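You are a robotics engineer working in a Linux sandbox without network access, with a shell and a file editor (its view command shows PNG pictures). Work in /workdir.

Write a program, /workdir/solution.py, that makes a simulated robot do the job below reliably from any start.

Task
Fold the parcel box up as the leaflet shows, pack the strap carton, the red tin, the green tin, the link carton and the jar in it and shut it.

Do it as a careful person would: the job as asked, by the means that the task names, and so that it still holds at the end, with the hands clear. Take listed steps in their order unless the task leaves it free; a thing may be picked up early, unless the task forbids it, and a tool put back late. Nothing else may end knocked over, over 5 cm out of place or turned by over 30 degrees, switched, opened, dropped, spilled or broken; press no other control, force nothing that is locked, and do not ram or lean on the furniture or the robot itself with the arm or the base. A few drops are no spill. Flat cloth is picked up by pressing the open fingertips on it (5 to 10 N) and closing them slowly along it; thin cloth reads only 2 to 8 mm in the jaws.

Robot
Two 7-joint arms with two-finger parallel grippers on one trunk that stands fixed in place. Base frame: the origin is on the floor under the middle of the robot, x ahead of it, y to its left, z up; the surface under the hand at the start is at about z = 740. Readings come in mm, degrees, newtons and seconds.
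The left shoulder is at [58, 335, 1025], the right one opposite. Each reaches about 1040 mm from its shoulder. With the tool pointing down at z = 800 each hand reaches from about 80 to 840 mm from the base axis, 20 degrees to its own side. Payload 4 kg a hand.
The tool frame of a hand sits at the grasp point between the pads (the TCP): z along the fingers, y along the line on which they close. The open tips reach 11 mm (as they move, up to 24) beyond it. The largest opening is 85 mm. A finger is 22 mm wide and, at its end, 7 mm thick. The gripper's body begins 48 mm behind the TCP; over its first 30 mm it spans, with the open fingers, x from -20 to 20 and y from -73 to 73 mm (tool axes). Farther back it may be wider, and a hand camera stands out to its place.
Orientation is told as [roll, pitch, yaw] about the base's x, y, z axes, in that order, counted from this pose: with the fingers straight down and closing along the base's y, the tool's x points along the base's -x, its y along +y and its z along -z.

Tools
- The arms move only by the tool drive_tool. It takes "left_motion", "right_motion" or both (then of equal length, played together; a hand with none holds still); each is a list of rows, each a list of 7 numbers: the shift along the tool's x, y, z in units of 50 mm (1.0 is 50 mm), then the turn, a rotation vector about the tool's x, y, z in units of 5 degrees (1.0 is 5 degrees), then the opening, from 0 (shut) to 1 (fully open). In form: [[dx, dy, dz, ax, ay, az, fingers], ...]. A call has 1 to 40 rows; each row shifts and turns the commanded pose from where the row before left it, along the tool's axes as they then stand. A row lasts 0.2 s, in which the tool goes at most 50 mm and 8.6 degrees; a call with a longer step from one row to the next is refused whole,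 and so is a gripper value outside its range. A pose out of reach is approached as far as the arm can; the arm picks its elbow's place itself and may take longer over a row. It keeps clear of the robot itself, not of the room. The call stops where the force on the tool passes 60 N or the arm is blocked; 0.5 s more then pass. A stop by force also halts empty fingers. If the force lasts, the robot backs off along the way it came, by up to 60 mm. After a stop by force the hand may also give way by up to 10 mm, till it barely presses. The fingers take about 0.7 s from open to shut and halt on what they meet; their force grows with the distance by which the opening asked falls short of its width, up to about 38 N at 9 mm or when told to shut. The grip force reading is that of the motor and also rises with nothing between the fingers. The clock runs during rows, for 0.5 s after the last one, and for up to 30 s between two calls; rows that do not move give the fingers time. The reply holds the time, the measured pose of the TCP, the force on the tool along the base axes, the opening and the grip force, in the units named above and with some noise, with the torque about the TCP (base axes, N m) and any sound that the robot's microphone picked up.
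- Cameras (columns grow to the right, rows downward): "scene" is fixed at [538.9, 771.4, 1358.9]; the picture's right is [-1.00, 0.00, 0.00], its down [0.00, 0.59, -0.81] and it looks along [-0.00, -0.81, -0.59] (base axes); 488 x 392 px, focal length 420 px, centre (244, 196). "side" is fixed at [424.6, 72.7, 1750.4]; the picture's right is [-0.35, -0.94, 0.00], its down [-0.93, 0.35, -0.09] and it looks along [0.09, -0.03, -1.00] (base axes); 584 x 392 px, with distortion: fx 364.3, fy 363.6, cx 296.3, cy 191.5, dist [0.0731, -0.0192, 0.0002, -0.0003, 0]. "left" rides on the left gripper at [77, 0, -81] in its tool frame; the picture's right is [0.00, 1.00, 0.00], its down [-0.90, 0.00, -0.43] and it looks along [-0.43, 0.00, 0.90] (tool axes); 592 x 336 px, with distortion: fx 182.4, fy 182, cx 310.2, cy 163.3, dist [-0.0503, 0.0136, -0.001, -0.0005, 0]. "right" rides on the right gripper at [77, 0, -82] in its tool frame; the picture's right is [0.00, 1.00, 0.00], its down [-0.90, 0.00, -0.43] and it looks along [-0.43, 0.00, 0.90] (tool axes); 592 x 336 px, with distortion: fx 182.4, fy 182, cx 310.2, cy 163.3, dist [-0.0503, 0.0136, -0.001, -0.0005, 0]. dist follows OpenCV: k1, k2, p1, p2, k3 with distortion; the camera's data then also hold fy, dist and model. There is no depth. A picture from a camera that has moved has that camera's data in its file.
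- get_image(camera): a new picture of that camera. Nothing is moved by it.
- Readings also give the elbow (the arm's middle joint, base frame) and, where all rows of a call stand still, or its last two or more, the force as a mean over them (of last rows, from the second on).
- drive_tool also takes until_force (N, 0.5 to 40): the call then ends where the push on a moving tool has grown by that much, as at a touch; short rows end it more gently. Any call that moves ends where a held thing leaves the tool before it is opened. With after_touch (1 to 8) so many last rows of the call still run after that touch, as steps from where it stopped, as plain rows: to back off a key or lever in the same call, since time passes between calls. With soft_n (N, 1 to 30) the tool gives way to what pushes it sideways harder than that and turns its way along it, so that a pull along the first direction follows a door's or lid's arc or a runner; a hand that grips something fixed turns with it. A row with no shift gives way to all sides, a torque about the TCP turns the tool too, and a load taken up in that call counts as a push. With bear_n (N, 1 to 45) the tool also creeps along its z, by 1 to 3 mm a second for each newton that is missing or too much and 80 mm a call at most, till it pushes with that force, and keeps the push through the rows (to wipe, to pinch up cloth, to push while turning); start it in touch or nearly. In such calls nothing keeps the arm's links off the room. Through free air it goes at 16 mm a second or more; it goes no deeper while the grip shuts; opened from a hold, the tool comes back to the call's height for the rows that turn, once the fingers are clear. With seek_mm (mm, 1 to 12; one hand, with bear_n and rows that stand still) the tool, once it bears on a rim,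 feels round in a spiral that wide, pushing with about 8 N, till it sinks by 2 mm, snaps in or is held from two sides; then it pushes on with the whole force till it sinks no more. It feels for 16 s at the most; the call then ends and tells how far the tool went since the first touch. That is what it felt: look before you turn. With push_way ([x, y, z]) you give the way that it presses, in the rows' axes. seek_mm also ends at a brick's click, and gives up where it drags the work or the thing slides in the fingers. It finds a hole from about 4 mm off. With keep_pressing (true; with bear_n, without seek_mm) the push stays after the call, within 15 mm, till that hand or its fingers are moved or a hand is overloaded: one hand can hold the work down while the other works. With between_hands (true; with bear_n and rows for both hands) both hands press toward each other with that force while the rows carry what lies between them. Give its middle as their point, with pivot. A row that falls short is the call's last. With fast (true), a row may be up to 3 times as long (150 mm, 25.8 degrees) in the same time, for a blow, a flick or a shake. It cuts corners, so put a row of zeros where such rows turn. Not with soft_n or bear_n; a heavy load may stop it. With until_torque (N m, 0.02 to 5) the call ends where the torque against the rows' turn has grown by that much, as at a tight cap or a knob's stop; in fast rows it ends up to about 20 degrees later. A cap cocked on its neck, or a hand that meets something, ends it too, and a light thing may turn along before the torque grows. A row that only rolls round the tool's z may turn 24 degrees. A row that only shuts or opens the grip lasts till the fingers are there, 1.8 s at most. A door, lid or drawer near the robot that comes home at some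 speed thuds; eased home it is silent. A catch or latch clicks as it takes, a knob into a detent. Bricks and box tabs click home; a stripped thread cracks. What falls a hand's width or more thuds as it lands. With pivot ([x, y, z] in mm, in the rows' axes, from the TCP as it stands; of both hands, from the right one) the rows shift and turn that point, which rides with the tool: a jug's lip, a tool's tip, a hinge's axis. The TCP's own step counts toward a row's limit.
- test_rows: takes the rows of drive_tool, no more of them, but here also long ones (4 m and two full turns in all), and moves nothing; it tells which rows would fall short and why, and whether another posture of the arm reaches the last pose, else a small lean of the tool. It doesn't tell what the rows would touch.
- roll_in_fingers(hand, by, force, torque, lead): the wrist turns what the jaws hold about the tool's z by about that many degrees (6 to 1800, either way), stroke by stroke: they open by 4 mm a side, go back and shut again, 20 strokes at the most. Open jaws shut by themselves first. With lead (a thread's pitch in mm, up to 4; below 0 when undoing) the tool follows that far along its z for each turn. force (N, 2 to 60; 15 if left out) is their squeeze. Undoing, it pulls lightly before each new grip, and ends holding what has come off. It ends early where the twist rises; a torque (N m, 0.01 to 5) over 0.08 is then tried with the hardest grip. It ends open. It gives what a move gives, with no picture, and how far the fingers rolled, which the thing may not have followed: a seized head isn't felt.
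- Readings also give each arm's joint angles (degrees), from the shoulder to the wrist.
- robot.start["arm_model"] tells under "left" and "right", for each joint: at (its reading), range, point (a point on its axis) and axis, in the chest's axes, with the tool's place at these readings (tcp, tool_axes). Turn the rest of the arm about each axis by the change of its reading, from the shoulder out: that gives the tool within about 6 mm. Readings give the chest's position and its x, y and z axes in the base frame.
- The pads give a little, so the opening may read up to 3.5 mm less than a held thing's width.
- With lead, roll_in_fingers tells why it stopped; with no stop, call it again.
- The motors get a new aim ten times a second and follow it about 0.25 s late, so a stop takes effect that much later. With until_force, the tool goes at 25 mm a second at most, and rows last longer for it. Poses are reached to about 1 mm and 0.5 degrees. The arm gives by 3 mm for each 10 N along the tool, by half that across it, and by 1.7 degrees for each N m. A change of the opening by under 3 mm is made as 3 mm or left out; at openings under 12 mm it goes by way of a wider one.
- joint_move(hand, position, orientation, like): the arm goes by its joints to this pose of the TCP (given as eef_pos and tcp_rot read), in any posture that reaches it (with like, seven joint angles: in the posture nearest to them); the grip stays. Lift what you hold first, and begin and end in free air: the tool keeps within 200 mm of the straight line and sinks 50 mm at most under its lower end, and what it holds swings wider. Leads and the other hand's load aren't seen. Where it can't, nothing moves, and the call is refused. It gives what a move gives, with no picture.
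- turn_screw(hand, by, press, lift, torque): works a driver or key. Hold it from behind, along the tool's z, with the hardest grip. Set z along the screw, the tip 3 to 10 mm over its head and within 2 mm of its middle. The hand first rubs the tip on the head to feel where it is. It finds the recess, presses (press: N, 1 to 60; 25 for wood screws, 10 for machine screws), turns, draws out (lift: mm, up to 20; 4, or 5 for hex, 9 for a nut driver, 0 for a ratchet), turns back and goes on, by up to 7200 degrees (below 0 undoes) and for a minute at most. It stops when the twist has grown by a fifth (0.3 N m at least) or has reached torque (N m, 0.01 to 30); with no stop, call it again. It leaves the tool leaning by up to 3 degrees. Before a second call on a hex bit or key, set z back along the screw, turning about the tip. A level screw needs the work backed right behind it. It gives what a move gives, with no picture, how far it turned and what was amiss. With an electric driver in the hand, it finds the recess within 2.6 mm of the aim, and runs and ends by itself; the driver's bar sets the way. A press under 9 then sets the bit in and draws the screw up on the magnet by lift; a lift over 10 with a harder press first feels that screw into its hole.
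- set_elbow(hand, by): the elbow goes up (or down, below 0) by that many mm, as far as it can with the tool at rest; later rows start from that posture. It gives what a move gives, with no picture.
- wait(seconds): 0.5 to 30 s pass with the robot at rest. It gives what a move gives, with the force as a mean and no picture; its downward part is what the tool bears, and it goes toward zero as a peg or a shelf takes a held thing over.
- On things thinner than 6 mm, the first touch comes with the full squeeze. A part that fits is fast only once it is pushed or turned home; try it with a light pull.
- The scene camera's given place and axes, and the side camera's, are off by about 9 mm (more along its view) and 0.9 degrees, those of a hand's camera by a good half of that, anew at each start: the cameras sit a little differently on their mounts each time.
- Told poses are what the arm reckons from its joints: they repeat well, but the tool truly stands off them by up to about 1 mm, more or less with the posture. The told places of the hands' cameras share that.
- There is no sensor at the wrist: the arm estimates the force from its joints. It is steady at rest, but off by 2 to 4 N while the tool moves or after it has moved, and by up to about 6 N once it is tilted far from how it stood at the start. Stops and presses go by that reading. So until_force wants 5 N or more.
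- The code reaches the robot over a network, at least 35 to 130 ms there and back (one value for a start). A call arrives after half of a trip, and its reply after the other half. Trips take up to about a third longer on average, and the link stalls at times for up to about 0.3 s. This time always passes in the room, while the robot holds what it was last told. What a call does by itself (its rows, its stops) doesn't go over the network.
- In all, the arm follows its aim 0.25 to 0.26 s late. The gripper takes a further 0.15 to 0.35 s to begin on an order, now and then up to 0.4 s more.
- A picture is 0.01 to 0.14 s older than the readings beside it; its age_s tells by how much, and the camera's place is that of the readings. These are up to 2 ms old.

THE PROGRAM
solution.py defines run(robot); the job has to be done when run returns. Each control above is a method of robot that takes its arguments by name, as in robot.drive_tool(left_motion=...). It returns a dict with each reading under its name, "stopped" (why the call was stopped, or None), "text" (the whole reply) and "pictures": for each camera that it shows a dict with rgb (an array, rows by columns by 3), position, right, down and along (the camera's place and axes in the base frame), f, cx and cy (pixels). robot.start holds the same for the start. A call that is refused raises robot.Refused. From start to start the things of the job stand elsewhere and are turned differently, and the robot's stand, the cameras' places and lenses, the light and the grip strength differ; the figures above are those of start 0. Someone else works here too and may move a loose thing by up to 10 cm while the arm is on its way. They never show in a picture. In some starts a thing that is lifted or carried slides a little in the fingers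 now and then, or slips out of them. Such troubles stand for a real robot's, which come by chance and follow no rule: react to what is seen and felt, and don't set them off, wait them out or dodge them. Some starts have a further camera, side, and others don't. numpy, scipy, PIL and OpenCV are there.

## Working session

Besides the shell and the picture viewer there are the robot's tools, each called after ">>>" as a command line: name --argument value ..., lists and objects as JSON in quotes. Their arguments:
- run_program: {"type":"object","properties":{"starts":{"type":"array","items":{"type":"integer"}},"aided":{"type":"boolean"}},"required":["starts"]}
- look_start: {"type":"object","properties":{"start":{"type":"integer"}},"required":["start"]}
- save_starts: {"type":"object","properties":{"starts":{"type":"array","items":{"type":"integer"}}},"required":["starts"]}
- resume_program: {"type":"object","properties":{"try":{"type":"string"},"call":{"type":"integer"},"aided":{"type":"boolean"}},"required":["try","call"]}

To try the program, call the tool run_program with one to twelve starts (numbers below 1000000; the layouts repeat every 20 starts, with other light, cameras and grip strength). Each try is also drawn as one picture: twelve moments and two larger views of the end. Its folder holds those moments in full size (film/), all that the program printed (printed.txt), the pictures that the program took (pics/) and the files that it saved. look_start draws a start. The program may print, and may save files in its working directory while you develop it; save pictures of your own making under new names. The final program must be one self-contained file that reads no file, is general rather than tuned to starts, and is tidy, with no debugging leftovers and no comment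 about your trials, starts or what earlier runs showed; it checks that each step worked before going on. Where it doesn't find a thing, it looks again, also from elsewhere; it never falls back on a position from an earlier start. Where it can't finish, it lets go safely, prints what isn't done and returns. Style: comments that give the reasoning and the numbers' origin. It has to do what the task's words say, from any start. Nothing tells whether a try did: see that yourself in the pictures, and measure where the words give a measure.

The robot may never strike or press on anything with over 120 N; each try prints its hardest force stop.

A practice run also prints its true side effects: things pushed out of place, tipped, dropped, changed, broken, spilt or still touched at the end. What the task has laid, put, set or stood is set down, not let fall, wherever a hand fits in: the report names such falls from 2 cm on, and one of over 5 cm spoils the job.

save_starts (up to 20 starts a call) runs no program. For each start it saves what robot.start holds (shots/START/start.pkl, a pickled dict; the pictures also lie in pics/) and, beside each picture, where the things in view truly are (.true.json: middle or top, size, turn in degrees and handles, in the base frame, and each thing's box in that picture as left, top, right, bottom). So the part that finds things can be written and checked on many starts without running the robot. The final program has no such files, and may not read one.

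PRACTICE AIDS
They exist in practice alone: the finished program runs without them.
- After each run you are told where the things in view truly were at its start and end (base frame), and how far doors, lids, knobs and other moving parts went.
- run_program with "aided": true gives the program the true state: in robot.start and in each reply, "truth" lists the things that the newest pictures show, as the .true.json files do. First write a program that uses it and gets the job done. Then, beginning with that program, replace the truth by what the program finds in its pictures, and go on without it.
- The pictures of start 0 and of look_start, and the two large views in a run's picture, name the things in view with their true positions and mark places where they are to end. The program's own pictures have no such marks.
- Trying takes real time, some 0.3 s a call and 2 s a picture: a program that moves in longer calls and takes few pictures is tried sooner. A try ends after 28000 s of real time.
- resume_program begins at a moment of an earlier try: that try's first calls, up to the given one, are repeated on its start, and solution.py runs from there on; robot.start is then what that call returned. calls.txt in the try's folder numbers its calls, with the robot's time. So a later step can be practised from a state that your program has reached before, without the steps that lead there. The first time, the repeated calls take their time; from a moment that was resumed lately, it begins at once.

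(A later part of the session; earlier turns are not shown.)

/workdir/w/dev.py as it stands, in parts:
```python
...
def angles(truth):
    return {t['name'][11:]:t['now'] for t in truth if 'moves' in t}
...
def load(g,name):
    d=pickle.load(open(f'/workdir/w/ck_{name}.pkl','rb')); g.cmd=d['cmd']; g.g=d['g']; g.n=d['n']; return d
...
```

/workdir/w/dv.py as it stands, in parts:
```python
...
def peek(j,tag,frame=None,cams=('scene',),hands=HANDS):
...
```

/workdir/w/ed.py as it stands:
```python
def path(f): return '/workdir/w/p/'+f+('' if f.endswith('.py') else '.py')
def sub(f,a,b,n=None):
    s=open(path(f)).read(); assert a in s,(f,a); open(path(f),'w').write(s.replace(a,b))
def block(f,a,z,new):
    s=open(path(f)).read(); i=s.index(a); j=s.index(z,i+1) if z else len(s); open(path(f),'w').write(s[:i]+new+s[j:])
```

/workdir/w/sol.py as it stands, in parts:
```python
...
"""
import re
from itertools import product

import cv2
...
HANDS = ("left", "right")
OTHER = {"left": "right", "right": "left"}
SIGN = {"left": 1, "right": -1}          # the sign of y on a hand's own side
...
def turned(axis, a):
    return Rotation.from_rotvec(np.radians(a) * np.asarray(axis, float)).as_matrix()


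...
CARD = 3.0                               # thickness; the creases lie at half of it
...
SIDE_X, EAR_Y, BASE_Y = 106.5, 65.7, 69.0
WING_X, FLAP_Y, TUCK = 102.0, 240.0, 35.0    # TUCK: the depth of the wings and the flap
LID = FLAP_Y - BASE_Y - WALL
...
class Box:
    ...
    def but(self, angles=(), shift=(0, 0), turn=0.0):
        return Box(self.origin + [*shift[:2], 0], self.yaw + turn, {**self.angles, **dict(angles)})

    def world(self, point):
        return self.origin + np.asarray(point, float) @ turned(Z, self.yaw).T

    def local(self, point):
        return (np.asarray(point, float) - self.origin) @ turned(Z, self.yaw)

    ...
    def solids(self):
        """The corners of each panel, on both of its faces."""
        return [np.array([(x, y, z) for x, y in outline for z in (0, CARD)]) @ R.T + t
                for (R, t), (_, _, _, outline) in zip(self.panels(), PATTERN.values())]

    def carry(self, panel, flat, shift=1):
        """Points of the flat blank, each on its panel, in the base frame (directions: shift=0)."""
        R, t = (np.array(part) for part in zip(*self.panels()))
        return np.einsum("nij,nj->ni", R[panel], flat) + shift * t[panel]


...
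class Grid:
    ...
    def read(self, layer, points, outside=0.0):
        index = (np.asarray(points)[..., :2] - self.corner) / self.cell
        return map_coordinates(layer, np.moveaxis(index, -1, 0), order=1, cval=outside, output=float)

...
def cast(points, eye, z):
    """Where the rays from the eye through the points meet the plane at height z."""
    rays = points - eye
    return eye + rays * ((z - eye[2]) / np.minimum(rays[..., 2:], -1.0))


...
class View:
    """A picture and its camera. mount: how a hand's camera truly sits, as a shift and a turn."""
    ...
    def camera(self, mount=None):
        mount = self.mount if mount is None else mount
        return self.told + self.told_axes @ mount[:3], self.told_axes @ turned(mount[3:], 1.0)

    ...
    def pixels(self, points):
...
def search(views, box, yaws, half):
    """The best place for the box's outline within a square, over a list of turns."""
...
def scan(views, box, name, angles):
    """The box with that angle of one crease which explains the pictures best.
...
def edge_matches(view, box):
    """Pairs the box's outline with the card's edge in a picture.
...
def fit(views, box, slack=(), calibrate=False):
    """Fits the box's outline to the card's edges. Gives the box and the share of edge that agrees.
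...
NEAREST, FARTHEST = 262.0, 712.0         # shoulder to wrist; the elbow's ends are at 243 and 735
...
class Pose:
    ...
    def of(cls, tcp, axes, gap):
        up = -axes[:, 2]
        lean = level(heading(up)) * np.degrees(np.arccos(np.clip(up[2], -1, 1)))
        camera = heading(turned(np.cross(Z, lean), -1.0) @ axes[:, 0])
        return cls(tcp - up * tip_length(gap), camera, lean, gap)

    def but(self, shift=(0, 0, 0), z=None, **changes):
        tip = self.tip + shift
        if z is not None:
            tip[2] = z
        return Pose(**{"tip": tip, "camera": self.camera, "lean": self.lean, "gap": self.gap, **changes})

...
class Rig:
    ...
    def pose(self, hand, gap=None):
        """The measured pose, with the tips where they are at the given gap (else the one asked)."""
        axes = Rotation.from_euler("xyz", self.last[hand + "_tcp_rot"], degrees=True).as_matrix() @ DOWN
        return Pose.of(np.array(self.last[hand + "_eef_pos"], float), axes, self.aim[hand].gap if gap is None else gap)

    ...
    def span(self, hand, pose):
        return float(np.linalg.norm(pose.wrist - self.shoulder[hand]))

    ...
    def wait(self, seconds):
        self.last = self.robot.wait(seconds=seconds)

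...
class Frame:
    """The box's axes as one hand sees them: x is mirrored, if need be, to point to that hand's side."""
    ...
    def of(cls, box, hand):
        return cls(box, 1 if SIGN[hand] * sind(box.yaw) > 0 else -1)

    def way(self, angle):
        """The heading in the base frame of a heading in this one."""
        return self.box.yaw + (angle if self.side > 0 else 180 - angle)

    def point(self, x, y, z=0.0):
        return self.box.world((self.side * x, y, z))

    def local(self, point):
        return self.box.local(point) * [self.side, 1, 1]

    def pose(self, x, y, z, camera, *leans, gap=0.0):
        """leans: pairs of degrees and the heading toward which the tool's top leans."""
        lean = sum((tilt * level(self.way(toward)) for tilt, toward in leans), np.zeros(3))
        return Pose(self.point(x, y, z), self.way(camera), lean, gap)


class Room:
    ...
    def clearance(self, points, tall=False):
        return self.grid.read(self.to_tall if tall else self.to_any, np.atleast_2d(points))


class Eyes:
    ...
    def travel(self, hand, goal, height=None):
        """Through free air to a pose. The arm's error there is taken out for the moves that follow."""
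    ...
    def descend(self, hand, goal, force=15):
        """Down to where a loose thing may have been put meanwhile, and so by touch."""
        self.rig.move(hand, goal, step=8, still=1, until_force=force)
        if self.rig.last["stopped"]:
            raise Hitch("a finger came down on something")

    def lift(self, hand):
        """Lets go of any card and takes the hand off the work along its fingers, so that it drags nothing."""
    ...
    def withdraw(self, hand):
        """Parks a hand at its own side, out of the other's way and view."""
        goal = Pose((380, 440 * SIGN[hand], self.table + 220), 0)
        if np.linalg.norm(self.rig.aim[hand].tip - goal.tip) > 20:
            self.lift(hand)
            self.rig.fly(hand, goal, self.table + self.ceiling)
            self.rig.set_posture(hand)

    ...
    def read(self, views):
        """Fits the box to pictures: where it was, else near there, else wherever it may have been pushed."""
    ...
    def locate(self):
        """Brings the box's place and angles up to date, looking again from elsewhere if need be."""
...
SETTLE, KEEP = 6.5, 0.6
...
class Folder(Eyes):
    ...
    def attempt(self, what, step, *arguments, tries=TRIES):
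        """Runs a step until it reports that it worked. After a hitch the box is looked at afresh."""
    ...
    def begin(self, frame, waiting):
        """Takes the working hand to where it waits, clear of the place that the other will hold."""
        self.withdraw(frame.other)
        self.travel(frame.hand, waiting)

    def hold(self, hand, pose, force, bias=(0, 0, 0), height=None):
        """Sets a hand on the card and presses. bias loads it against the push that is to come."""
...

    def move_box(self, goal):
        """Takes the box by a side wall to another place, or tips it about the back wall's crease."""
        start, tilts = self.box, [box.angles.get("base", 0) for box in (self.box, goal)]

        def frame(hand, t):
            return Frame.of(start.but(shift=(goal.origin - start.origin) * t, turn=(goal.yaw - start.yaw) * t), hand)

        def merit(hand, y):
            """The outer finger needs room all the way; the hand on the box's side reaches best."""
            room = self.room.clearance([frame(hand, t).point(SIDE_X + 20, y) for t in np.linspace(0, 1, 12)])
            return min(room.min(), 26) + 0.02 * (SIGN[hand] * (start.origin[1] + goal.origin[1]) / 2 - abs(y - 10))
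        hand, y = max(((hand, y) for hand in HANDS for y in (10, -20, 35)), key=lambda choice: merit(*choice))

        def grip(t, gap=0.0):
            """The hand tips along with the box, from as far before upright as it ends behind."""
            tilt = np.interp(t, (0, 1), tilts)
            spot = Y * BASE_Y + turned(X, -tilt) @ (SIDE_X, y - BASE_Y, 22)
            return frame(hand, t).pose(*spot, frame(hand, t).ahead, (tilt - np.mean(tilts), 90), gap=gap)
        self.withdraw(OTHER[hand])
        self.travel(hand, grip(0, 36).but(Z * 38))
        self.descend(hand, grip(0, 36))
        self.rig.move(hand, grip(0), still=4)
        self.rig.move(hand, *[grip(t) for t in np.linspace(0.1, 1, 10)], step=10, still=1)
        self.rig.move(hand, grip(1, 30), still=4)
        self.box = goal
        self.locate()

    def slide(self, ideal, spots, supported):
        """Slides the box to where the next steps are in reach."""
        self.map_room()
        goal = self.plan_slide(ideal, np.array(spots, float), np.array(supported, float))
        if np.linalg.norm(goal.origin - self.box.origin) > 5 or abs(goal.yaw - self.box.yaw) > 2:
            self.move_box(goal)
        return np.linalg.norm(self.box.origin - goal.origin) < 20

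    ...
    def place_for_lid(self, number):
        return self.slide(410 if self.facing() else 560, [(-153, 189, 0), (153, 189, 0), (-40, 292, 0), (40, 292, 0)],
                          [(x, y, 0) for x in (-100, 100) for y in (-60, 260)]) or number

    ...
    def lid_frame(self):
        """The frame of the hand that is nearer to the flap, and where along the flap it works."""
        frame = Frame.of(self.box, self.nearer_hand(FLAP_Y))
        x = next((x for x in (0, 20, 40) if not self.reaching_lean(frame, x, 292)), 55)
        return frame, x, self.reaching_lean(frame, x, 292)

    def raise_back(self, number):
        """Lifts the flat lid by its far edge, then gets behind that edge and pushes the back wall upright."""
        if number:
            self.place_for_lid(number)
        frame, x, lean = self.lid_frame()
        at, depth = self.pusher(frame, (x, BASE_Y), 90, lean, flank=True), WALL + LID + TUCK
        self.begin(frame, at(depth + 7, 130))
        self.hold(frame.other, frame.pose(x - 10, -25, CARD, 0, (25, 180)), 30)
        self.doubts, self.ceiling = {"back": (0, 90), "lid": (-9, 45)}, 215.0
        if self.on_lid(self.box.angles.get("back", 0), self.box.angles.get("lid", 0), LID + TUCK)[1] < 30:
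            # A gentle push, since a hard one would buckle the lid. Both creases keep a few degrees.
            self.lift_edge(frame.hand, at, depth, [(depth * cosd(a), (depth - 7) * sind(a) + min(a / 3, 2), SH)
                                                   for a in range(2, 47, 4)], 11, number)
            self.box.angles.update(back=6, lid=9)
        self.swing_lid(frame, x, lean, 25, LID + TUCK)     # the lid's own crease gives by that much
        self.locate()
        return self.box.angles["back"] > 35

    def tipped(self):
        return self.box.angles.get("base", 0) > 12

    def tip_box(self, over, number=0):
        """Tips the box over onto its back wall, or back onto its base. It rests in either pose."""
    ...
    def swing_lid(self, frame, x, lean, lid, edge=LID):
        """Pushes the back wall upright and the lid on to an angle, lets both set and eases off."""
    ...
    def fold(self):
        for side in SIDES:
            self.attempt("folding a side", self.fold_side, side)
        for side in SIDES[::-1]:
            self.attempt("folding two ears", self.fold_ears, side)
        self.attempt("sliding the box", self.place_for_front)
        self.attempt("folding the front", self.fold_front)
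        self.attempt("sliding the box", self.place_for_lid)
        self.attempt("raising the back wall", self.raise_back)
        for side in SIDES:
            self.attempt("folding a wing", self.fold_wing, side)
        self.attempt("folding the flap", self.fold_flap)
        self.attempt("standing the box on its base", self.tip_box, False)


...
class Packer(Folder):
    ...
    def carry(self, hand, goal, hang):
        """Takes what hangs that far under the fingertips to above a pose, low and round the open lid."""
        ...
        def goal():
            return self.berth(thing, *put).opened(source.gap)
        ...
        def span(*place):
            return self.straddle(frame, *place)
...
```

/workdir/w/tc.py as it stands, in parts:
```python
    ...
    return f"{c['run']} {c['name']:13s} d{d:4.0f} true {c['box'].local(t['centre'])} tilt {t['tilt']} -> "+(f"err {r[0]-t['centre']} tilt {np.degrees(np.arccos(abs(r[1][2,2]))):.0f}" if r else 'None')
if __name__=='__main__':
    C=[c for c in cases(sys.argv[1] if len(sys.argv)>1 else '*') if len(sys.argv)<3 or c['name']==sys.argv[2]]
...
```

```bash
cd /workdir/w; python3 - <<'E'
from ed import *
sub('a_model','import re\n','import re\nfrom functools import partial\n')
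block('e_fold','    def move_box(self, goal):','    def slide(self, ideal','''    def wall_grip(self, goal, places=(10, -20, 35)):
        """A hand to take the box by a side wall to another place or tilt, and its pose at each share of the way."""
        start, tilts = self.box, [box.angles.get("base", 0) for box in (self.box, goal)]
        shares = np.linspace(0, 1, 12)

        def frame(hand, t):
            return Frame.of(start.but(shift=(goal.origin - start.origin) * t, turn=(goal.yaw - start.yaw) * t), hand)

        def grip(hand, y, plumb, t, gap=0.0):
            """The hand tips along with the box, and stands plumb at one share of the way."""
            tilt, upright = np.interp((t, plumb), (0, 1), tilts)
            spot = Y * BASE_Y + turned(X, -tilt) @ (SIDE_X, y - BASE_Y, 22)
            return frame(hand, t).pose(*spot, frame(hand, t).ahead, (tilt - upright, 90), gap=gap)

        def merit(hand, y, plumb):
            """The outer finger needs room all the way, and the arm must reach; the one on the box's side does best."""
            room = self.room.clearance([frame(hand, t).point(SIDE_X + 20, y) for t in shares])
            spans = np.array([self.rig.span(hand, grip(hand, y, plumb, t)) for t in shares])
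            return (min(room.min(), 26) - np.abs(spans - np.clip(spans, NEAREST + 15, FARTHEST)).max()
                    + 0.02 * (SIGN[hand] * (start.origin[1] + goal.origin[1]) / 2 - abs(y - places[0]))
                    - abs(plumb - 0.5))
        best = max(product(HANDS, places, np.linspace(0, 1, 9)), key=lambda choice: merit(*choice))
        return best[0], partial(grip, *best)

    def take_wall(self, hand, grip):
        self.travel(hand, grip(0, 36).but(Z * 38))
        self.descend(hand, grip(0, 36))
        self.rig.move(hand, grip(0), still=4)

    def move_box(self, goal):
        hand, grip = self.wall_grip(goal)
        self.withdraw(OTHER[hand])
        self.take_wall(hand, grip)
        self.rig.move(hand, *map(grip, np.linspace(0.1, 1, 10)), step=10, still=1)
        self.rig.move(hand, grip(1, 30), still=4)
        self.box = goal
        self.locate()

''')
block('e_fold','    def raise_back(self, number):','    def tipped(self)','''    def crease_back(self, number):
        """One hand holds the back wall down while the other tips the base up, to break that crease in.

        A crease is softer once it has been bent. Lifted by the lid, the lid's own might give first.
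        """
        if number:
            self.tip_box(False)
            self.place_for_lid(number)
        self.doubts.update(back=(0, 45), base=(0, 45))
        hand, grip = self.wall_grip(self.box.but({"base": 54}), (-20, 0))
        frame = Frame.of(self.box, hand)
        self.begin(frame, grip(0, 36).but(Z * 110))
        self.hold(frame.other, frame.pose(0, BASE_Y + 15, CARD, 0, (26, 180), (8, 90)), 36)
        self.take_wall(hand, grip)
        self.rig.move(hand, *map(grip, np.linspace(0.1, 1, 10)), step=8)
        self.rig.wait(SETTLE)
        self.rig.move(hand, *map(grip, (0.9, 0.8, 0.7, 0.6, 0.5)), step=10)
        self.lift(frame.other)
        self.rig.move(frame.other, self.rig.aim[frame.other].but(z=self.table + 140))
        self.rig.move(hand, *map(grip, (0.4, 0.3, 0.2, 0.1, 0)), step=10, still=1)
        self.rig.move(hand, grip(0, 30), still=4)
        self.box.angles["back"], self.ceiling = 21, 150.0
        self.locate()
        return self.box.angles["back"] > 12

    def raise_back(self, number):
        """Gets behind the lid's far edge and pushes the back wall upright."""
        if not self.tip_box(False):
            return False
        self.doubts.update(back=(0, 90), lid=(-9, 45))
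        frame, x, lean = self.lid_frame()
        self.begin(frame, frame.pose(x, FLAP_Y, self.ceiling, 90, (lean, 0)))
        self.hold(frame.other, frame.pose(x - 10, -25, CARD, 0, (25, 180)), 30)
        self.swing_lid(frame, x, lean, 15, LID + TUCK)     # the lid's own crease springs by that much
        self.locate()
        return self.box.angles["back"] > 35

''')
sub('e_fold','''        self.attempt("raising the back wall", self.raise_back)
''','''        self.attempt("creasing the back wall", self.crease_back)
        self.attempt("raising the back wall", self.raise_back)
''')
E
cat >> dv.py <<'E'
def alltrace(j,name,split=3):
    HIDE[:]=['back ear','front ear','side','wing','f','t','i']
    f=getattr(j,name)
    def g(*a,**k):
        mv=j.rig.move; b=Frame(j.box.but(),1)
        def move(h,*w,**kk):
            n=split if 3<len(w) and 'step' in kk else len(w)
            for i in range(0,len(w),n):
                mv(h,*w[i:i+n],**kk); p=b.local(w[i:i+n][-1].tip)
                if 'step' in kk and p[2]<200 and 'until_force' not in kk: peek(j,f'{h[0]}{p}',b,('scene',))
        j.rig.move=move
        try: return f(*a,**k)
        finally: j.rig.move=mv
    setattr(j,name,g)
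E
./mk 130_start74 8 "alltrace(j,'crease_back'); alltrace(j,'raise_back',2); stop_at(j,'folding a wing')"; awk 'length>120' sol.py
```

```text
STEP 8 call 231 t=573 folding a wing [-1]
```

>>> resume_program --try "130_start74" --call 231 --aided true

```text
start 74: the program crashed; ended at 653 s after 52 calls; force stops 0; side effects: post is still touched; picture: runs/138_start74/film.png
truly, at the start (base frame, mm): parcel box middle [450.0, 6.0, 741.0], turned -77.0 degrees; strap carton middle [335.0, 326.0, 749.0], turned 93.0 degrees; parcel box inside top [452.0, 7.0, 743.0], turned -77.0 degrees; red tin middle [504.0, 238.0, 752.0], turned -92.0 degrees; green tin middle [542.0, -335.0, 752.0], turned -51.0 degrees; link carton middle [437.0, -252.0, 749.0], turned -9.0 degrees; jar middle [436.0, -362.0, 754.0], turned -96.0 degrees; parcel box right side middle [478.0, -119.0, 741.0], turned to 0.0 degrees (shut 90.0, open 0.0); parcel box left back ear middle [510.0, 151.0, 741.0], turned to 0.0 degrees (shut 90.0, open 0.0); parcel box right front ear middle [388.0, -139.0, 741.0], turned to -0.0 degrees (shut 90.0, open 0.0); parcel box left lid wing middle [599.0, 161.0, 741.0], turned to 0.0 degrees (shut 90.0, open 0.0); parcel box left side middle [422.0, 131.0, 741.0], turned to 0.0 degrees (shut 90.0, open 0.0); parcel box right back ear middle [566.0, -99.0, 741.0], turned to 0.0 degrees (shut 90.0, open 0.0); parcel box back wall middle [539.0, 26.0, 741.0], turned to -0.0 degrees (shut 90.0, open 0.0); parcel box left front ear middle [331.0, 111.0, 741.0], turned to -0.0 degrees (shut 90.0, open 0.0); parcel box lid middle [622.0, 45.0, 741.0], turned to -0.0 degrees (shut 90.0, open 0.0)
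truly, at the end (base frame, mm): parcel box middle [412.0, 5.0, 741.0], turned -91.0 degrees; strap carton middle [335.0, 326.0, 749.0], turned 93.0 degrees; parcel box inside top [414.0, 5.0, 743.0], turned -91.0 degrees; red tin middle [504.0, 238.0, 752.0], turned -92.0 degrees; green tin middle [542.0, -335.0, 752.0], turned -51.0 degrees; link carton middle [437.0, -252.0, 749.0], turned -9.0 degrees; jar middle [436.0, -362.0, 754.0], turned -96.0 degrees; parcel box inner wall middle [350.0, 7.0, 763.0], turned to 89.5 degrees (shut 90.0, open 0.0); parcel box wall top middle [346.0, 7.0, 785.0], turned to 89.6 degrees (shut 90.0, open 0.0); parcel box front wall middle [343.0, 7.0, 763.0], turned to 89.3 degrees (shut 90.0, open 0.0); parcel box right side middle [410.0, -101.0, 763.0], turned to 89.2 degrees (shut 90.0, open 0.0); parcel box right back ear middle [479.0, -79.0, 763.0], turned to 83.6 degrees (shut 90.0, open 0.0); parcel box back wall middle [501.0, 3.0, 750.0], turned to 22.9 degrees (shut 90.0, open 0.0); parcel box left side middle [414.0, 112.0, 763.0], turned to 90.1 degrees (shut 90.0, open 0.0); parcel box left back ear middle [482.0, 86.0, 763.0], turned to 83.0 degrees (shut 90.0, open 0.0); parcel box lid flap middle [655.0, 0.0, 814.0], turned to -0.0 degrees (shut 90.0, open 0.0)
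truly, parts that move: parcel box right side turns from 90 (shut) to 0 (open) degrees: 0 at the start, 0 to 89.3 on the way, 89.2 at the end; parcel box left back ear turns from 90 (shut) to 0 (open) degrees: 0 at the start, 0 to 87.3 on the way, 83 at the end; parcel box right front ear turns from 90 (shut) to 0 (open) degrees: -0 at the start, -0 to -0 on the way, -0 at the end; parcel box left lid wing turns from 90 (shut) to 0 (open) degrees: 0 at the start, 0 to 0 on the way, 0 at the end; parcel box left side turns from 90 (shut) to 0 (open) degrees: 0 at the start, 0 to 90.5 on the way, 90.1 at the end; parcel box right back ear turns from 90 (shut) to 0 (open) degrees: 0 at the start, 0 to 86.4 on the way, 83.6 at the end; parcel box back wall turns from 90 (shut) to 0 (open) degrees: -0 at the start, -0 to 53.4 on the way, 22.9 at the end; parcel box left front ear turns from 90 (shut) to 0 (open) degrees: -0 at the start, -0 to -0 on the way, -0 at the end
Traceback (most recent call last):
  File "solution.py", line 7, in run
    guard(j,lambda:(j.fold(),j.pack()))
    ~~~~~^^^^^^^^^^^^^^^^^^^^^^^^^^^^^^
  File "/workdir/w/dv.py", line 82, in guard
    try: f()
         ~^^
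  File "solution.py", line 7, in <lambda>
    guard(j,lambda:(j.fold(),j.pack()))
                    ~~~~~~^^
  File "/workdir/w/sol.py", line 1423, in fold
    self.attempt("raising the back wall", self.raise_back)
    ~~~~~~~~~~~~^^^^^^^^^^^^^^^^^^^^^^^^^^^^^^^^^^^^^^^^^^
  File "/workdir/w/dv.py", line 198, in a2
    return at(w,*a,**k)
  File "/workdir/w/dv.py", line 55, in attempt2
    return attempt(what,step2,*a,**kw)
  File "/workdir/w/sol.py", line 999, in attempt
    if step(*arguments, number):
       ~~~~^^^^^^^^^^^^^^^^^^^^
  File "/workdir/w/dv.py", line 53, in step2
    try: return step(*b)
                ~~~~^^^^
  File "/workdir/w/dv.py", line 228, in g
    try: return f(*a,**k)
                ~^^^^^^^^
  File "/workdir/w/sol.py", line 1335, in raise_back
    self.swing_lid(frame, x, lean, 15, LID + TUCK)     # the lid's own crease springs by that much
    ~~~~~~~~~~~~~~^^^^^^^^^^^^^^^^^^^^^^^^^^^^^^^^
  File "/workdir/w/sol.py", line 1401, in swing_lid
    now = self.box.angles["back"], self.box.angles["lid"]
                                   ~~~~~~~~~~~~~~~^^^^^^^
KeyError: 'lid'
```

```bash
cd /workdir/w; cat /workdir/runs/138*/log.txt | sed -E 's/front=.. top=.. inner=..//' | cut -c1-210 | head -70
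```

```text
STEP 8 call 231 t=573 creasing the back wall []
  r[ 0.  84.  -3.3] n237 l[-106.5  -19.9  131.9] F[0.3 0.6 1.1] g36.0 r[-0.1 84.5  6.7] F[ 3.7 -3.  18.8] | [-0.2  0.3  1. ] 0.4 t0
  r[  0.   84.  -14.2] n239 l[-106.4  -20.   132.1] F[0.3 0.6 1.1] g36.0 r[-0.2 84.6  6.4] F[ 8.4 -7.5 37. ] | [-0.2  0.3  1. ] 0.4 t0
   TXT 240 left hand out of reach, approached as far as the arm can: row 1
  l[-106.5  -10.3   46. ] n245 l[-107.   -11.7   44.3] F[-0.4 -1.5 -1.2] g2.8 r[-1.  85.1  6.2] F[ 7.7 -6.9 36.7] | [-1.3  3.3 19. ] 0.4 t15 back=15
  l[-106.5    5.6   66.3] n247 l[-107.4    3.8   65.2] F[-4.  -3.7 -2. ] g3.2 r[-1.1 85.2  6.2] F[ 7.  -6.7 37.6] | [-0.4 10.3 37. ] 0.4 t31 back=31
  l[-106.5   26.6   81.3] n249 l[-107.5   24.3   81.3] F[-3.5 -3.3 -1.1] g3.2 r[-1.1 85.3  6.2] F[ 6.9 -6.8 38. ] | [-0.8 23.3 52. ] 0.4 t48 back=48
  l[-106.5   34.5   84.9] n251 l[-107.5   32.6   85.2] F[-2.4 -2.8 -2.3] g3.2 r[-1.2 85.3  6.2] F[ 6.6 -6.7 37.8] | [-0.9 28.3 57. ] 0.4 t53 back=53
  l[-106.5   12.2   71.9] n254 l[-107.5   11.    71.4] F[-4.   0.  -3.7] g2.8 r[-1.  85.9  6.2] F[ 6.2 -6.4 37.5] | [-1.6 15.3 43. ] 0.4 t37 back=37
  l[-106.5   -0.3   60. ] n256 l[-107.5   -0.8   59.5] F[-3.6 -0.9 -2.2] g2.8 r[-1.  85.9  6.1] F[ 6.5 -6.3 37.6] | [-1.4  8.3 32. ] 0.4 t26 back=26
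  r[ 5.6 87.9 19.4] n258 l[-106.5   -0.    59.9] F[-0.6  0.6  0.2] g2.8 r[ 6.3 88.8 19.2] F[-0.9  1.2 -2.5] | [-0.4  9.3 32. ] 0.4 t26 back=26
  l[-106.5  -14.3   38.3] n261 l[-106.4  -14.    38.3] F[0.5 0.2 0.5] g2.8 r[  5.3  87.8 139.7] F[-0.9  1.4 -1. ] | [-0.2  2.3 14. ] 0.4 t10 back=24
  l[-106.5  -20.    22. ] n263 l[-106.2  -20.1   23.5] F[-0.6 -1.   4.7] g2.8 r[  5.3  87.7 139.8] F[-1.1  1.6 -1.1] | [0.8 0.3 2. ] 0.4 t1 back=23
  l[-106.6  -27.    35.4] n266 l[-106.7  -27.3   35.5] F[-0.4  0.5  0.9] g30.0 r[  5.2  87.9 139.8] F[-1.2  1.7 -1.2] | [0.8 0.3 1. ] 0.4 t0 back=23
  r[ 11.8  89.9 153.1] n268 l[-106.9  -27.    35.4] F[-0.2  0.5  0.9] g30.0 | [0.8 0.3 1. ] 0.4 t0 back=23
   TXT 270 left hand out of reach, approached as far as the arm can: row 1
   TXT 273 left hand out of reach, approached as far as the arm can: row 1
  pic14 n275 share 0.99 box [412.    5.3] 268.2 err [ 0.3 -0. ] 0.8 back=23(23) base=0
STEP 9 call 275 t=635 raising the back wall []
  l[ 30.  -25.   -2.4] n281 l[ 29.6 -24.6   6.6] F[-3.2 -3.1 17.7] | [ 0.3 -0.   1. ] 0.8 t0 back=23
  l[ 30.  -25.   -9.3] n283 l[ 29.7 -24.5   6.4] F[-6.  -5.3 32.8] | [ 0.3 -0.   1. ] 0.8 t0 back=23
```

```bash
cd /workdir/w; python3 - <<'E'
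from ed import *
sub('e_fold','''        self.box.angles["back"], self.ceiling = 21, 150.0
''','''        self.box.angles.update(back=23, lid=0)
        self.ceiling = 150.0
''')
E
./mk 130_start74 8 "alltrace(j,'raise_back',2)"
```

```text
STEP 8 call 231 t=573 folding a wing [-1]
```

>>> resume_program --try "130_start74" --call 231 --aided true

```text
start 74: the program ran to its end; ended at 1289 s after 324 calls; force stops 0; side effects: none; picture: runs/139_start74/film.png
truly, at the start (base frame, mm): parcel box middle [450.0, 6.0, 741.0], turned -77.0 degrees; strap carton middle [335.0, 326.0, 749.0], turned 93.0 degrees; parcel box inside top [452.0, 7.0, 743.0], turned -77.0 degrees; red tin middle [504.0, 238.0, 752.0], turned -92.0 degrees; green tin middle [542.0, -335.0, 752.0], turned -51.0 degrees; link carton middle [437.0, -252.0, 749.0], turned -9.0 degrees; jar middle [436.0, -362.0, 754.0], turned -96.0 degrees; parcel box right side middle [478.0, -119.0, 741.0], turned to 0.0 degrees (shut 90.0, open 0.0); parcel box left back ear middle [510.0, 151.0, 741.0], turned to 0.0 degrees (shut 90.0, open 0.0); parcel box right front ear middle [388.0, -139.0, 741.0], turned to -0.0 degrees (shut 90.0, open 0.0); parcel box left lid wing middle [599.0, 161.0, 741.0], turned to 0.0 degrees (shut 90.0, open 0.0); parcel box left side middle [422.0, 131.0, 741.0], turned to 0.0 degrees (shut 90.0, open 0.0); parcel box right back ear middle [566.0, -99.0, 741.0], turned to 0.0 degrees (shut 90.0, open 0.0); parcel box back wall middle [539.0, 26.0, 741.0], turned to -0.0 degrees (shut 90.0, open 0.0); parcel box left front ear middle [331.0, 111.0, 741.0], turned to -0.0 degrees (shut 90.0, open 0.0); parcel box lid middle [622.0,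 45.0, 741.0], turned to -0.0 degrees (shut 90.0, open 0.0)
truly, at the end (base frame, mm): parcel box middle [414.0, 11.0, 741.0], turned -89.0 degrees; strap carton middle [390.0, 52.0, 752.0], turned 91.0 degrees; parcel box inside top [415.0, 11.0, 743.0], turned -89.0 degrees; green tin middle [439.0, -40.0, 755.0], turned -51.0 degrees; link carton middle [386.0, -41.0, 752.0], turned 0.0 degrees; jar middle [448.0, 9.0, 757.0], turned -6.0 degrees; tail strap middle [377.0, 461.0, 759.0], turned -90.0 degrees; buckle strap middle [333.0, 463.0, 759.0], turned -90.0 degrees; strap rest middle [355.0, 460.0, 748.0], turned -90.0 degrees; dish middle [480.0, 425.0, 747.0], turned -90.0 degrees; sanding block middle [360.0, 590.0, 751.0], turned -10.0 degrees; deep steel case middle [472.0, 650.0, 768.0], turned -90.0 degrees; watch leaflet middle [653.0, 630.0, 873.0], turned -90.0 degrees; parcel box left side middle [412.0, 117.0, 763.0], turned to 89.9 degrees (shut 90.0, open 0.0); parcel box left lid wing middle [417.0, 112.0, 767.0], turned to 92.6 degrees (shut 90.0, open 0.0); parcel box right side middle [415.0, -96.0, 763.0], turned to 89.3 degrees (shut 90.0, open 0.0)
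truly, parts that move: parcel box right side turns from 90 (shut) to 0 (open) degrees: 0 at the start, 0 to 89.3 on the way, 89.3 at the end; parcel box left back ear turns from 90 (shut) to 0 (open) degrees: 0 at the start, 0 to 89.3 on the way, 89.3 at the end; parcel box right front ear turns from 90 (shut) to 0 (open) degrees: -0 at the start, -0 to 89.5 on the way, 89.5 at the end; parcel box left lid wing turns from 90 (shut) to 0 (open) degrees: 0 at the start, 0 to 158.9 on the way, 92.6 at the end; parcel box left side turns from 90 (shut) to 0 (open) degrees: 0 at the start, 0 to 90.4 on the way, 89.9 at the end; parcel box right back ear turns from 90 (shut) to 0 (open) degrees: 0 at the start, 0 to 90.1 on the way, 89.3 at the end; parcel box back wall turns from 90 (shut) to 0 (open) degrees: -0 at the start, -0 to 90.6 on the way, 87.1 at the end; parcel box left front ear turns from 90 (shut) to 0 (open) degrees: -0 at the start, -0 to 89.5 on the way, 89.5 at the end
```

```bash
cd /workdir/w; cat /workdir/runs/139*/log.txt | sed -E 's/front=.. top=.. inner=..//' | grep -v "row 1$" | cut -c1-170 | grep -v "find\|plan\|measure\|bring\|seize" | head -70
```

```text
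STEP 8 call 231 t=573 creasing the back wall []
  pic1 n257 share 0.99 box [413.1   5.3] 268.3 err [ 0.3 -0.1] 0.7 back=22(22) base=0
STEP 9 call 257 t=631 raising the back wall []
  l[ 30.  -25.   -2.4] n263 l[ 30.1 -24.    6.8] F[-3.9 -3.2 19. ] | [ 0.3 -0.1  1. ] 0.7 t0 back=22
  l[ 30.  -25.   -8.2] n265 l[ 30.2 -24.    6.7] F[-5.5 -5.3 29.9] | [ 0.3 -0.1  1. ] 0.7 t0 back=22
  r[ 40.  242.3  96.4] n269 l[ 30.5 -23.9   6.7] F[-4.7 -4.8 29.2] r[ 40.7 243.9  98.3] F[-0.6  4.5  0.1] | [ 0.3 -0.1  1. ] 0.7 t0 back=35 lid=4
  r[ 40.  181.4 157.7] n271 l[ 30.7 -23.8   6.7] F[-4.6 -5.  29.5] | [0.3 0.9 1. ] 0.7 t0 back=54 lid=9
  r[ 40.  104.9 191.5] n273 l[ 30.5 -23.9   6.8] F[-4.4 -4.8 29.6] | [0.3 0.9 1. ] 0.7 t0 back=76 lid=9
  r[ 40.   42.4 190.7] n275 l[ 30.6 -23.8   6.8] F[-4.3 -4.8 29.3] | [1.3 0.9 1. ] 0.7 t0 back=91 lid=14
  r[ 40.  125.  189.8] n278 l[ 30.9 -23.5   6.8] F[-3.9 -4.6 29.2] | [1.3 0.9 1. ] 0.7 t0 back=74 lid=5
  r[ 40.  208.1 146.7] n280 l[ 31.  -23.4   6.8] F[-3.5 -4.3 29.2] | [1.3 0.9 1. ] 0.7 t0 back=51 lid=1
  l[ 24.5 -23.5  20.4] n283 l[ 24.9 -23.1  20.2] F[-0.5  0.3 -0.2] | [0.3 0.9 1. ] 0.7 t0 back=45
  pic12 n288 share 1.00 box [413.3   5. ] 268.2 err [-0.   0.7] 0.8 back=42(45) lid=4(0) base=0
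STEP 10 call 288 t=690 folding a wing [-1]
  pic14 n298 share 1.00 box [414.2   5. ] 267.8 err [ 0.3 -0.7] 0.2 t43 base=43
  pic16 n325 share 1.00 box [414.9   5.9] 267.9 err [ 0.2 -0.4] 0.1 t43 base=42 W-=95(94)
STEP 11 call 325 t=774 folding a wing [1]
  pic18 n352 share 0.99 box [415.6   5.3] 267.9 err [ 0.6 -1.1] 0.1 t43 base=42 W+=93
STEP 12 call 352 t=840 folding the flap []
  pic20 n379 share 0.99 box [417.8   4.3] 268.0 err [0.7 0.5] -0.0 t42 base=42 flap=66(69)
STEP 13 call 379 t=909 standing the box on its base [False]
  pic22 n390 share 1.00 box [416.    4.9] 267.6 err [-0.1  0. ] 0.4 base=0
STEP 14 call 390 t=931 packing the strap carton []
  pic30 n416 share 0.96 box [416.9   4.9] 267.5 err [-0.1 -0.9] 0.5
   TXT 418 stopped in row 13 (left hand): the force on the tool changed by as much as was asked; the commanded pose now lies on the row's line, as far along as the tool g
  pic31 n422 share 0.99 box [416.4   3.9] 267.6 err [-1.1 -0.5] 0.4
  inbox pic31 True off [-2.2 -0.2] 0 tilt 0
STEP 15 call 422 t=997 packing the red tin []
  pic33 n433 share 0.99 box [416.4   3.9] 267.6 err [-1.1 -0.4] 0.4
   TXT 435 stopped in row 13 (left hand): the force on the tool changed by as much as was asked; the commanded pose now lies on the row's line, as far along as the tool g
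  pic34 n440 share 0.99 box [416.6   4.1] 267.6 err [-0.8 -0.7] 0.4
  inbox pic34 True off [1.  0.4] 0 tilt 0
STEP 16 call 440 t=1028 packing the green tin []
  pic36 n453 share 1.00 box [416.2   3.8] 267.7 err [-1.2 -0.3] 0.3
   TXT 455 stopped in row 13 (right hand): the force on the tool changed by as much as was asked; the commanded pose now lies on the row's line, as far along as the tool 
  pic37 n459 share 0.99 box [416.3   4.3] 267.5 err [-0.7 -0.3] 0.5
  inbox pic37 True off [ 0.2 -0.1] 0 tilt 0
STEP 17 call 459 t=1062 packing the link carton []
  pic39 n470 share 1.00 box [416.    3.6] 267.7 err [-1.4 -0.1] 0.3
   TXT 472 stopped in row 13 (right hand): the force on the tool changed by as much as was asked; the commanded pose now lies on the row's line, as far along as the tool 
  pic40 n476 share 0.99 box [416.5   4.2] 267.4 err [-0.8  0.5] 0.6
  inbox pic40 True off [-0.5  0.8] 0 tilt 0
STEP 18 call 476 t=1096 packing the jar []
  pic42 n489 share 1.00 box [417.8   4.4] 267.6 err [-0.5 -0.8] 0.4
   TXT 491 stopped in row 13 (right hand): the force on the tool changed by as much as was asked; the commanded pose now lies on the row's line, as far along as the tool 
  pic43 n495 share 0.99 box [416.5   4.2] 267.4 err [-0.8  0.4] 0.6
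  inbox pic43 True off [-0.3  1.6] 0 tilt 0
STEP 19 call 495 t=1132 shutting the lid []
  pic46 n514 share 0.93 box [425.8   4.7] 268.1 err [-1.  -9.8] 0.9 BE-=83(87) back=46 lid=45(35) flap=62(69)
  pic49 n543 share 1.00 box [413.8   9.4] 270.3 err [-1.6  0.2] 0.7 back=90(87) lid=90(90) flap=63
  pic52 n554 share 1.00 box [414.3   9.2] 270.4 err [-1.8 -0.3] 0.6 back=90 lid=93(94) flap=63
END 1289.2
```

```bash
cd /workdir/w; grep -h -A1 "shutting the lid" /workdir/runs/130_*/log.txt | grep pic | cut -c1-140; cat > rd.py <<'E'
import pickle,sys,numpy as np,cv2
from sol import *
np.set_printoptions(precision=1,suppress=True,linewidth=200)
run=sys.argv[1]; idx=[int(a) for a in sys.argv[2].split(',')]
P=pickle.load(open(f'/workdir/runs/{run}/pics.pkl','rb'))
ck=pickle.load(open(f'/workdir/runs/{run}/ck{sys.argv[3]}.pkl','rb'))['job']
views=[View(P[i],740.0,P[i]['mount'],ck['room'].edge,0) for i in idx]
box=P[idx[-1]]['box']; print(box.origin,box.yaw,{k:round(v) for k,v in box.angles.items()})
doubts=dict(back=(24,96),lid=(-9,99))
ims=[]
for reach,turns in ((0,()),(20,range(-6,7,3))):
    b=search(views,box,turns,reach); print('search',b.origin,b.yaw)
    for _ in range(2):
        for n,(lo,hi) in doubts.items(): b=scan(views,b,n,np.arange(lo,hi+1,3)); print(n,b.angles[n])
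        b,s=fit(views,b,{n:4. if n in doubts else 1.5 for n,a in b.angles.items() if a}); print(b.origin,b.yaw,s,{k:round(v) for k,v in b.angles.items() if k in('back','lid','flap')})
    row=[]
    for v,i in zip(views,idx):
        im=cv2.resize(np.asarray(P[i]['rgb'],np.uint8),None,fx=2,fy=2)
        for so in b.solids(): cv2.polylines(im,[(v.pixels(so[::2])*2+.5).astype(np.int32)],True,(255,0,0),1)
        c=(v.pixels(b.world((0,40,40)))*2).astype(int); x0=np.clip(c[0]-220,0,1184-440); y0=np.clip(c[1]-200,0,672-400)
        row.append(im[y0:y0+400,x0:x0+440])
    ims.append(np.hstack(row))
cv2.imwrite('a.png',np.vstack(ims)[...,::-1])
E
python3 rd.py 139_start74 44,45,46 19
```

```text
  pic61 n457 share 1.00 box [419.  -22.1] 269.5 err [-0.1  1. ] 0.5 back=48 lid=37
  pic61 n451 share 1.00 box [427.4 -51.9] 269.0 err [-0.9  1.6] 0.0 back=47 lid=38(35)
  pic61 n465 share 0.93 box [411.6  -3.7] 273.4 err [ 1.  -5.6] -0.4 flap=65(70) back=46 lid=44
  pic61 n463 share 0.98 box [432.6  13. ] 273.1 err [-1.2 -2.5] -0.1 back=50 lid=36(35)
  pic61 n454 share 1.00 box [427.3   5.9] 272.4 err [-1.1 -1.3] -0.4 back=50 lid=35(35)
  pic62 n456 share 0.97 box [428.1  21.9] 272.6 err [-0.2 -2.1] -0.6 BE-=91(86) back=49 lid=38(35)
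  pic61 n457 share 0.96 box [423.3   7.2] 269.2 err [-0.8  2.7] 0.8 back=48 lid=36(34)
  pic62 n463 share 0.99 box [421.4  -4.6] 269.3 err [1.4 1.6] -0.3 back=48 lid=37(35)
  pic59 n449 share 0.98 box [413.9  -4.5] 266.5 err [2.4 2.2] -0.5 back=49 lid=36
  pic61 n467 share 1.00 box [422.3   9.4] 271.0 err [-1.6 -2.2] 0.0 back=50 lid=35(35)
  pic67 n498 share 1.00 box [419.4 -56.8] 269.0 err [0.2 0.6] -0.0 back=48 lid=38
[416.5   4.2 740. ] 267.4484659768668 {('side', -1): 91, ('front ear', -1): 93, ('back ear', -1): 83, ('side', 1): 89, ('front ear', 1): 87, ('back ear', 1): 85, 'front': 88, 'back': 54, 'lid': 38, 'base': 0, ('wing', -1): 94, ('wing', 1): 94, 'flap': 65}
search [416.5   4.2 740. ] 267.4484659768668
back 48.0
lid 39.0
[414.1   5.2 740. ] 268.30143290052115 0.9360119047619048 {'back': 48, 'lid': 37, 'flap': 67}
back 48.0
lid 36.0
[413.2   5.  740. ] 268.31574178890315 0.9220588235294118 {'back': 48, 'lid': 36, 'flap': 68}
search [428.5   4.2 740. ] 270.4484659768668
back 51.0
lid 39.0
[427.1   5.1 740. ] 268.00035420175084 0.699724517906336 {'back': 49, 'lid': 42, 'flap': 65}
back 48.0
lid 42.0
[426.8   4.8 740. ] 268.05664483272994 0.7382753403933434 {'back': 48, 'lid': 43, 'flap': 63}
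```

View /workdir/w/a.png

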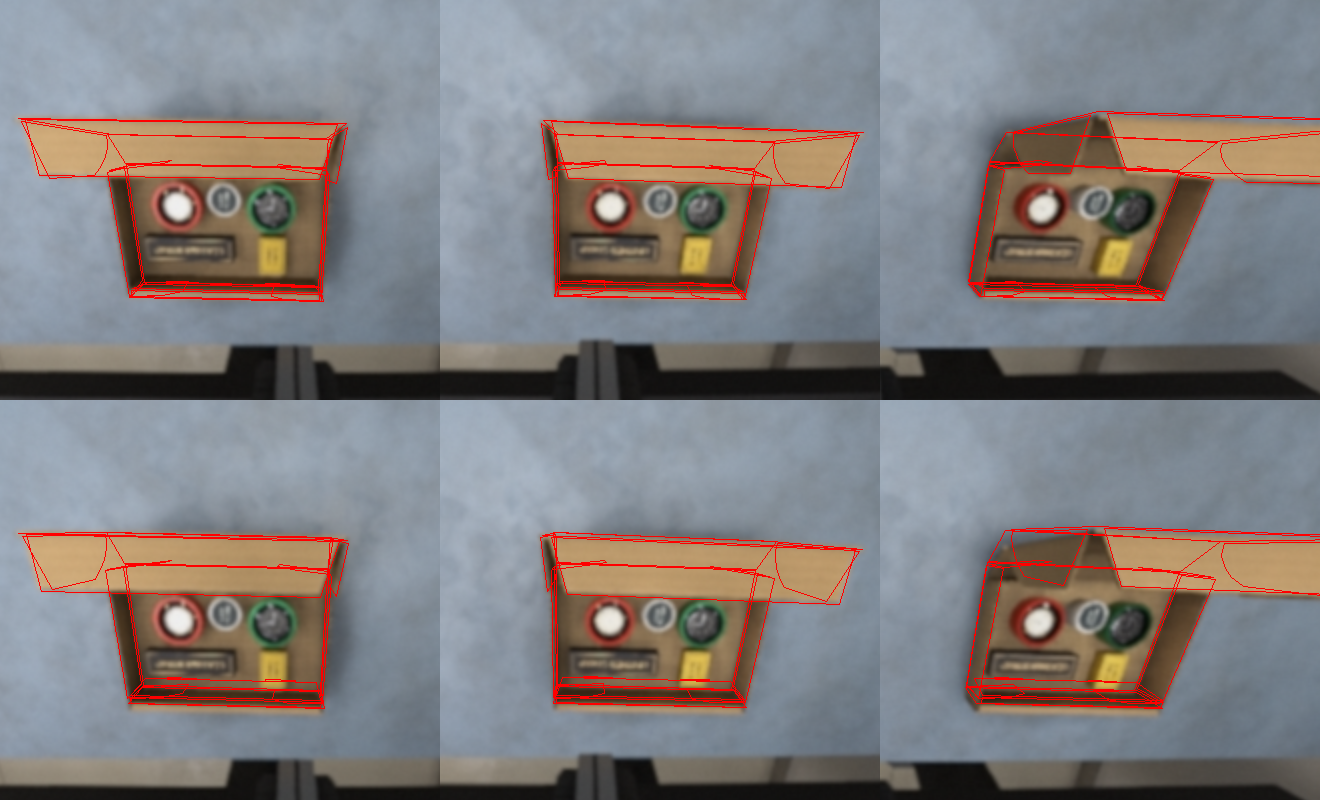

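```bash
cd /workdir/w; cat > rd2.py <<'E'
import pickle,sys,numpy as np,glob,re,os
import sol
from sol import *
from multiprocessing import Pool
np.set_printoptions(precision=1,suppress=True,linewidth=200)
def count(views,b):
    n=0;m=0;t=0
    for v in views:
        x=edge_matches(v,b)
        if not x: continue
        panel,flat,normal,rays,pixel,missed=x; eye,axes=v.camera()
        gap=cast(eye+rays@axes.T,eye,v.table)-cast(b.carry(panel,flat),eye,v.table)
        e=np.sum(gap*normal,1)/pixel; n+=np.sum(abs(e)<1.5); m+=missed; t+=len(e)
    return n,t-n+m
def one(d):
    try:
        L=open(d+'/log.txt').read(); m=re.search(r'STEP (\d+) .*shutting the lid.*\n(?:.*TXT.*\n)*  pic(\d+) ',L)
        k,i=int(m[1]),int(m[2]); P=pickle.load(open(d+'/pics.pkl','rb')); ck=pickle.load(open(f'{d}/ck{k}.pkl','rb'))['job']
    except Exception as e: return None
    idx=[i-2,i-1,i]; views=[View(P[i],740.0,P[i]['mount'],ck['room'].edge,P[i]['aim'][P[i]['cam']].gap) for i in idx]
    box=P[i]['box']; t=[x for j in idx for x in P[j]['truth'] if x['name']=='parcel box']
    if not t: return None
    t=t[0]; doubts=dict(back=(24,96),lid=(-9,99)); out=f"{d[14:]:13s} prior {box.local(t['centre'])[1]:5.1f}"
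    for reach,turns in ((0,()),(20,range(-6,7,3)),(140,range(-40,41,5))):
        b=search(views,box,turns,reach)
        for _ in range(2):
            for n,(lo,hi) in doubts.items(): b=scan(views,b,n,np.arange(lo,hi+1,3))
            b,s=fit(views,b,{n:4. if n in doubts else 1.5 for n,a in b.angles.items() if a})
        c=count(views,b); out+=f" | {b.local(t['centre'])[1]:5.1f} s{s:.2f} {c[0]:3d}/{c[1]:3d} f{b.angles['front']:.0f}"
    return out
if __name__=='__main__':
    ds=sorted(d for a in sys.argv[1:] for d in glob.glob(f'/workdir/runs/{a}_*'))
    with Pool(os.cpu_count()) as p:
        for r in p.map(one,ds):
            if r: print(r)
E
nproc; time python3 rd2.py 114 116 130 139
```

```text
2
114_start60   prior   0.5 |  -2.6 s1.00 680/  0 f88 |  -2.7 s1.00 680/  0 f88 |  -5.2 s1.00 669/  0 f85
114_start61   prior  -0.7 |   1.5 s0.99 755/  4 f90 |   1.5 s0.99 755/  4 f90 |   1.5 s0.99 755/  4 f90
114_start62   prior   0.7 |   0.9 s1.00 657/  0 f90 |  -9.1 s0.72 559/216 f88 |  -7.4 s0.96 812/ 35 f79
114_start63   prior  -1.1 |  -1.3 s1.00 520/  1 f87 |  -1.3 s1.00 520/  1 f87 |  -1.3 s1.00 520/  1 f87
114_start64   prior  -0.3 |  -2.2 s0.97 633/ 16 f87 |  -1.9 s0.97 632/ 21 f87 | -28.2 s0.47 285/325 f89
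114_start65   prior  -0.4 |  -1.2 s1.00 655/  0 f89 |  -8.8 s0.97 827/ 20 f78 |  -8.7 s0.97 825/ 21 f78
114_start66   prior  -2.2 |   2.2 s1.00 664/  0 f90 |   2.2 s1.00 664/  0 f90 |   2.2 s1.00 664/  0 f90
114_start67   prior  -0.3 |  -0.3 s1.00 519/  1 f88 |  -0.3 s1.00 519/  1 f88 |  -0.3 s1.00 519/  1 f88
116_start66   prior  -2.2 |   2.2 s1.00 659/  1 f90 |   2.2 s1.00 659/  1 f90 |   2.2 s1.00 659/  1 f90
130_start68   prior   0.1 |   1.0 s1.00 687/  1 f90 |  -8.2 s0.95 840/ 43 f77 | -10.5 s0.71 577/227 f88
130_start69   prior   0.2 |   1.6 s1.00 653/  1 f91 |  -9.3 s0.73 558/228 f88 |  -8.7 s0.96 819/ 39 f77
130_start70   prior  -0.1 |   3.9 s0.84 568/107 f94 |  -5.6 s0.93 724/ 55 f82 |  -6.5 s0.93 730/ 51 f80
130_start71   prior  -0.1 |  -2.5 s0.98 657/ 11 f88 |  -8.1 s0.96 756/ 36 f80 |  -8.0 s0.96 750/ 35 f80
130_start72   prior  -1.9 |  -1.3 s1.00 682/  0 f89 |  -3.4 s1.00 687/  3 f86 |  -3.4 s1.00 683/  3 f86
130_start73   prior  -1.0 |  -2.1 s0.97 683/ 24 f89 |  -7.7 s0.96 794/ 32 f81 |  -7.7 s0.96 790/ 30 f81
130_start74   prior  -0.8 |   2.7 s0.96 627/ 26 f94 |  -7.1 s0.93 749/ 61 f81 |  -8.8 s0.94 754/ 46 f78
130_start75   prior   0.3 |   1.6 s0.99 671/  5 f90 |  -9.8 s0.69 576/254 f88 |  -8.6 s0.96 831/ 41 f76
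130_start76   prior   2.6 |   3.1 s0.98 666/ 11 f91 |  -8.1 s0.69 545/247 f88 |  -4.1 s0.95 819/ 45 f81
130_start77   prior   0.5 |   2.2 s0.98 638/ 10 f92 |  -9.2 s0.70 488/219 f88 |  -5.3 s0.96 759/ 37 f81
130_start78   prior  -1.0 |  -2.2 s1.00 681/  0 f89 |  -8.5 s0.97 796/ 25 f80 |  -8.6 s0.97 793/ 25 f80
130_start79   prior  -0.2 |   0.6 s1.00 690/  2 f90 |  -8.2 s0.97 856/ 30 f78 |  -8.3 s0.97 854/ 29 f78
139_start74   prior  -0.6 |   2.8 s0.92 632/ 55 f94 | -10.9 s0.74 486/215 f87 |  -9.8 s0.93 747/ 56 f77
real	0m26.995s
user	0m43.621s
sys	0m3.765s
```

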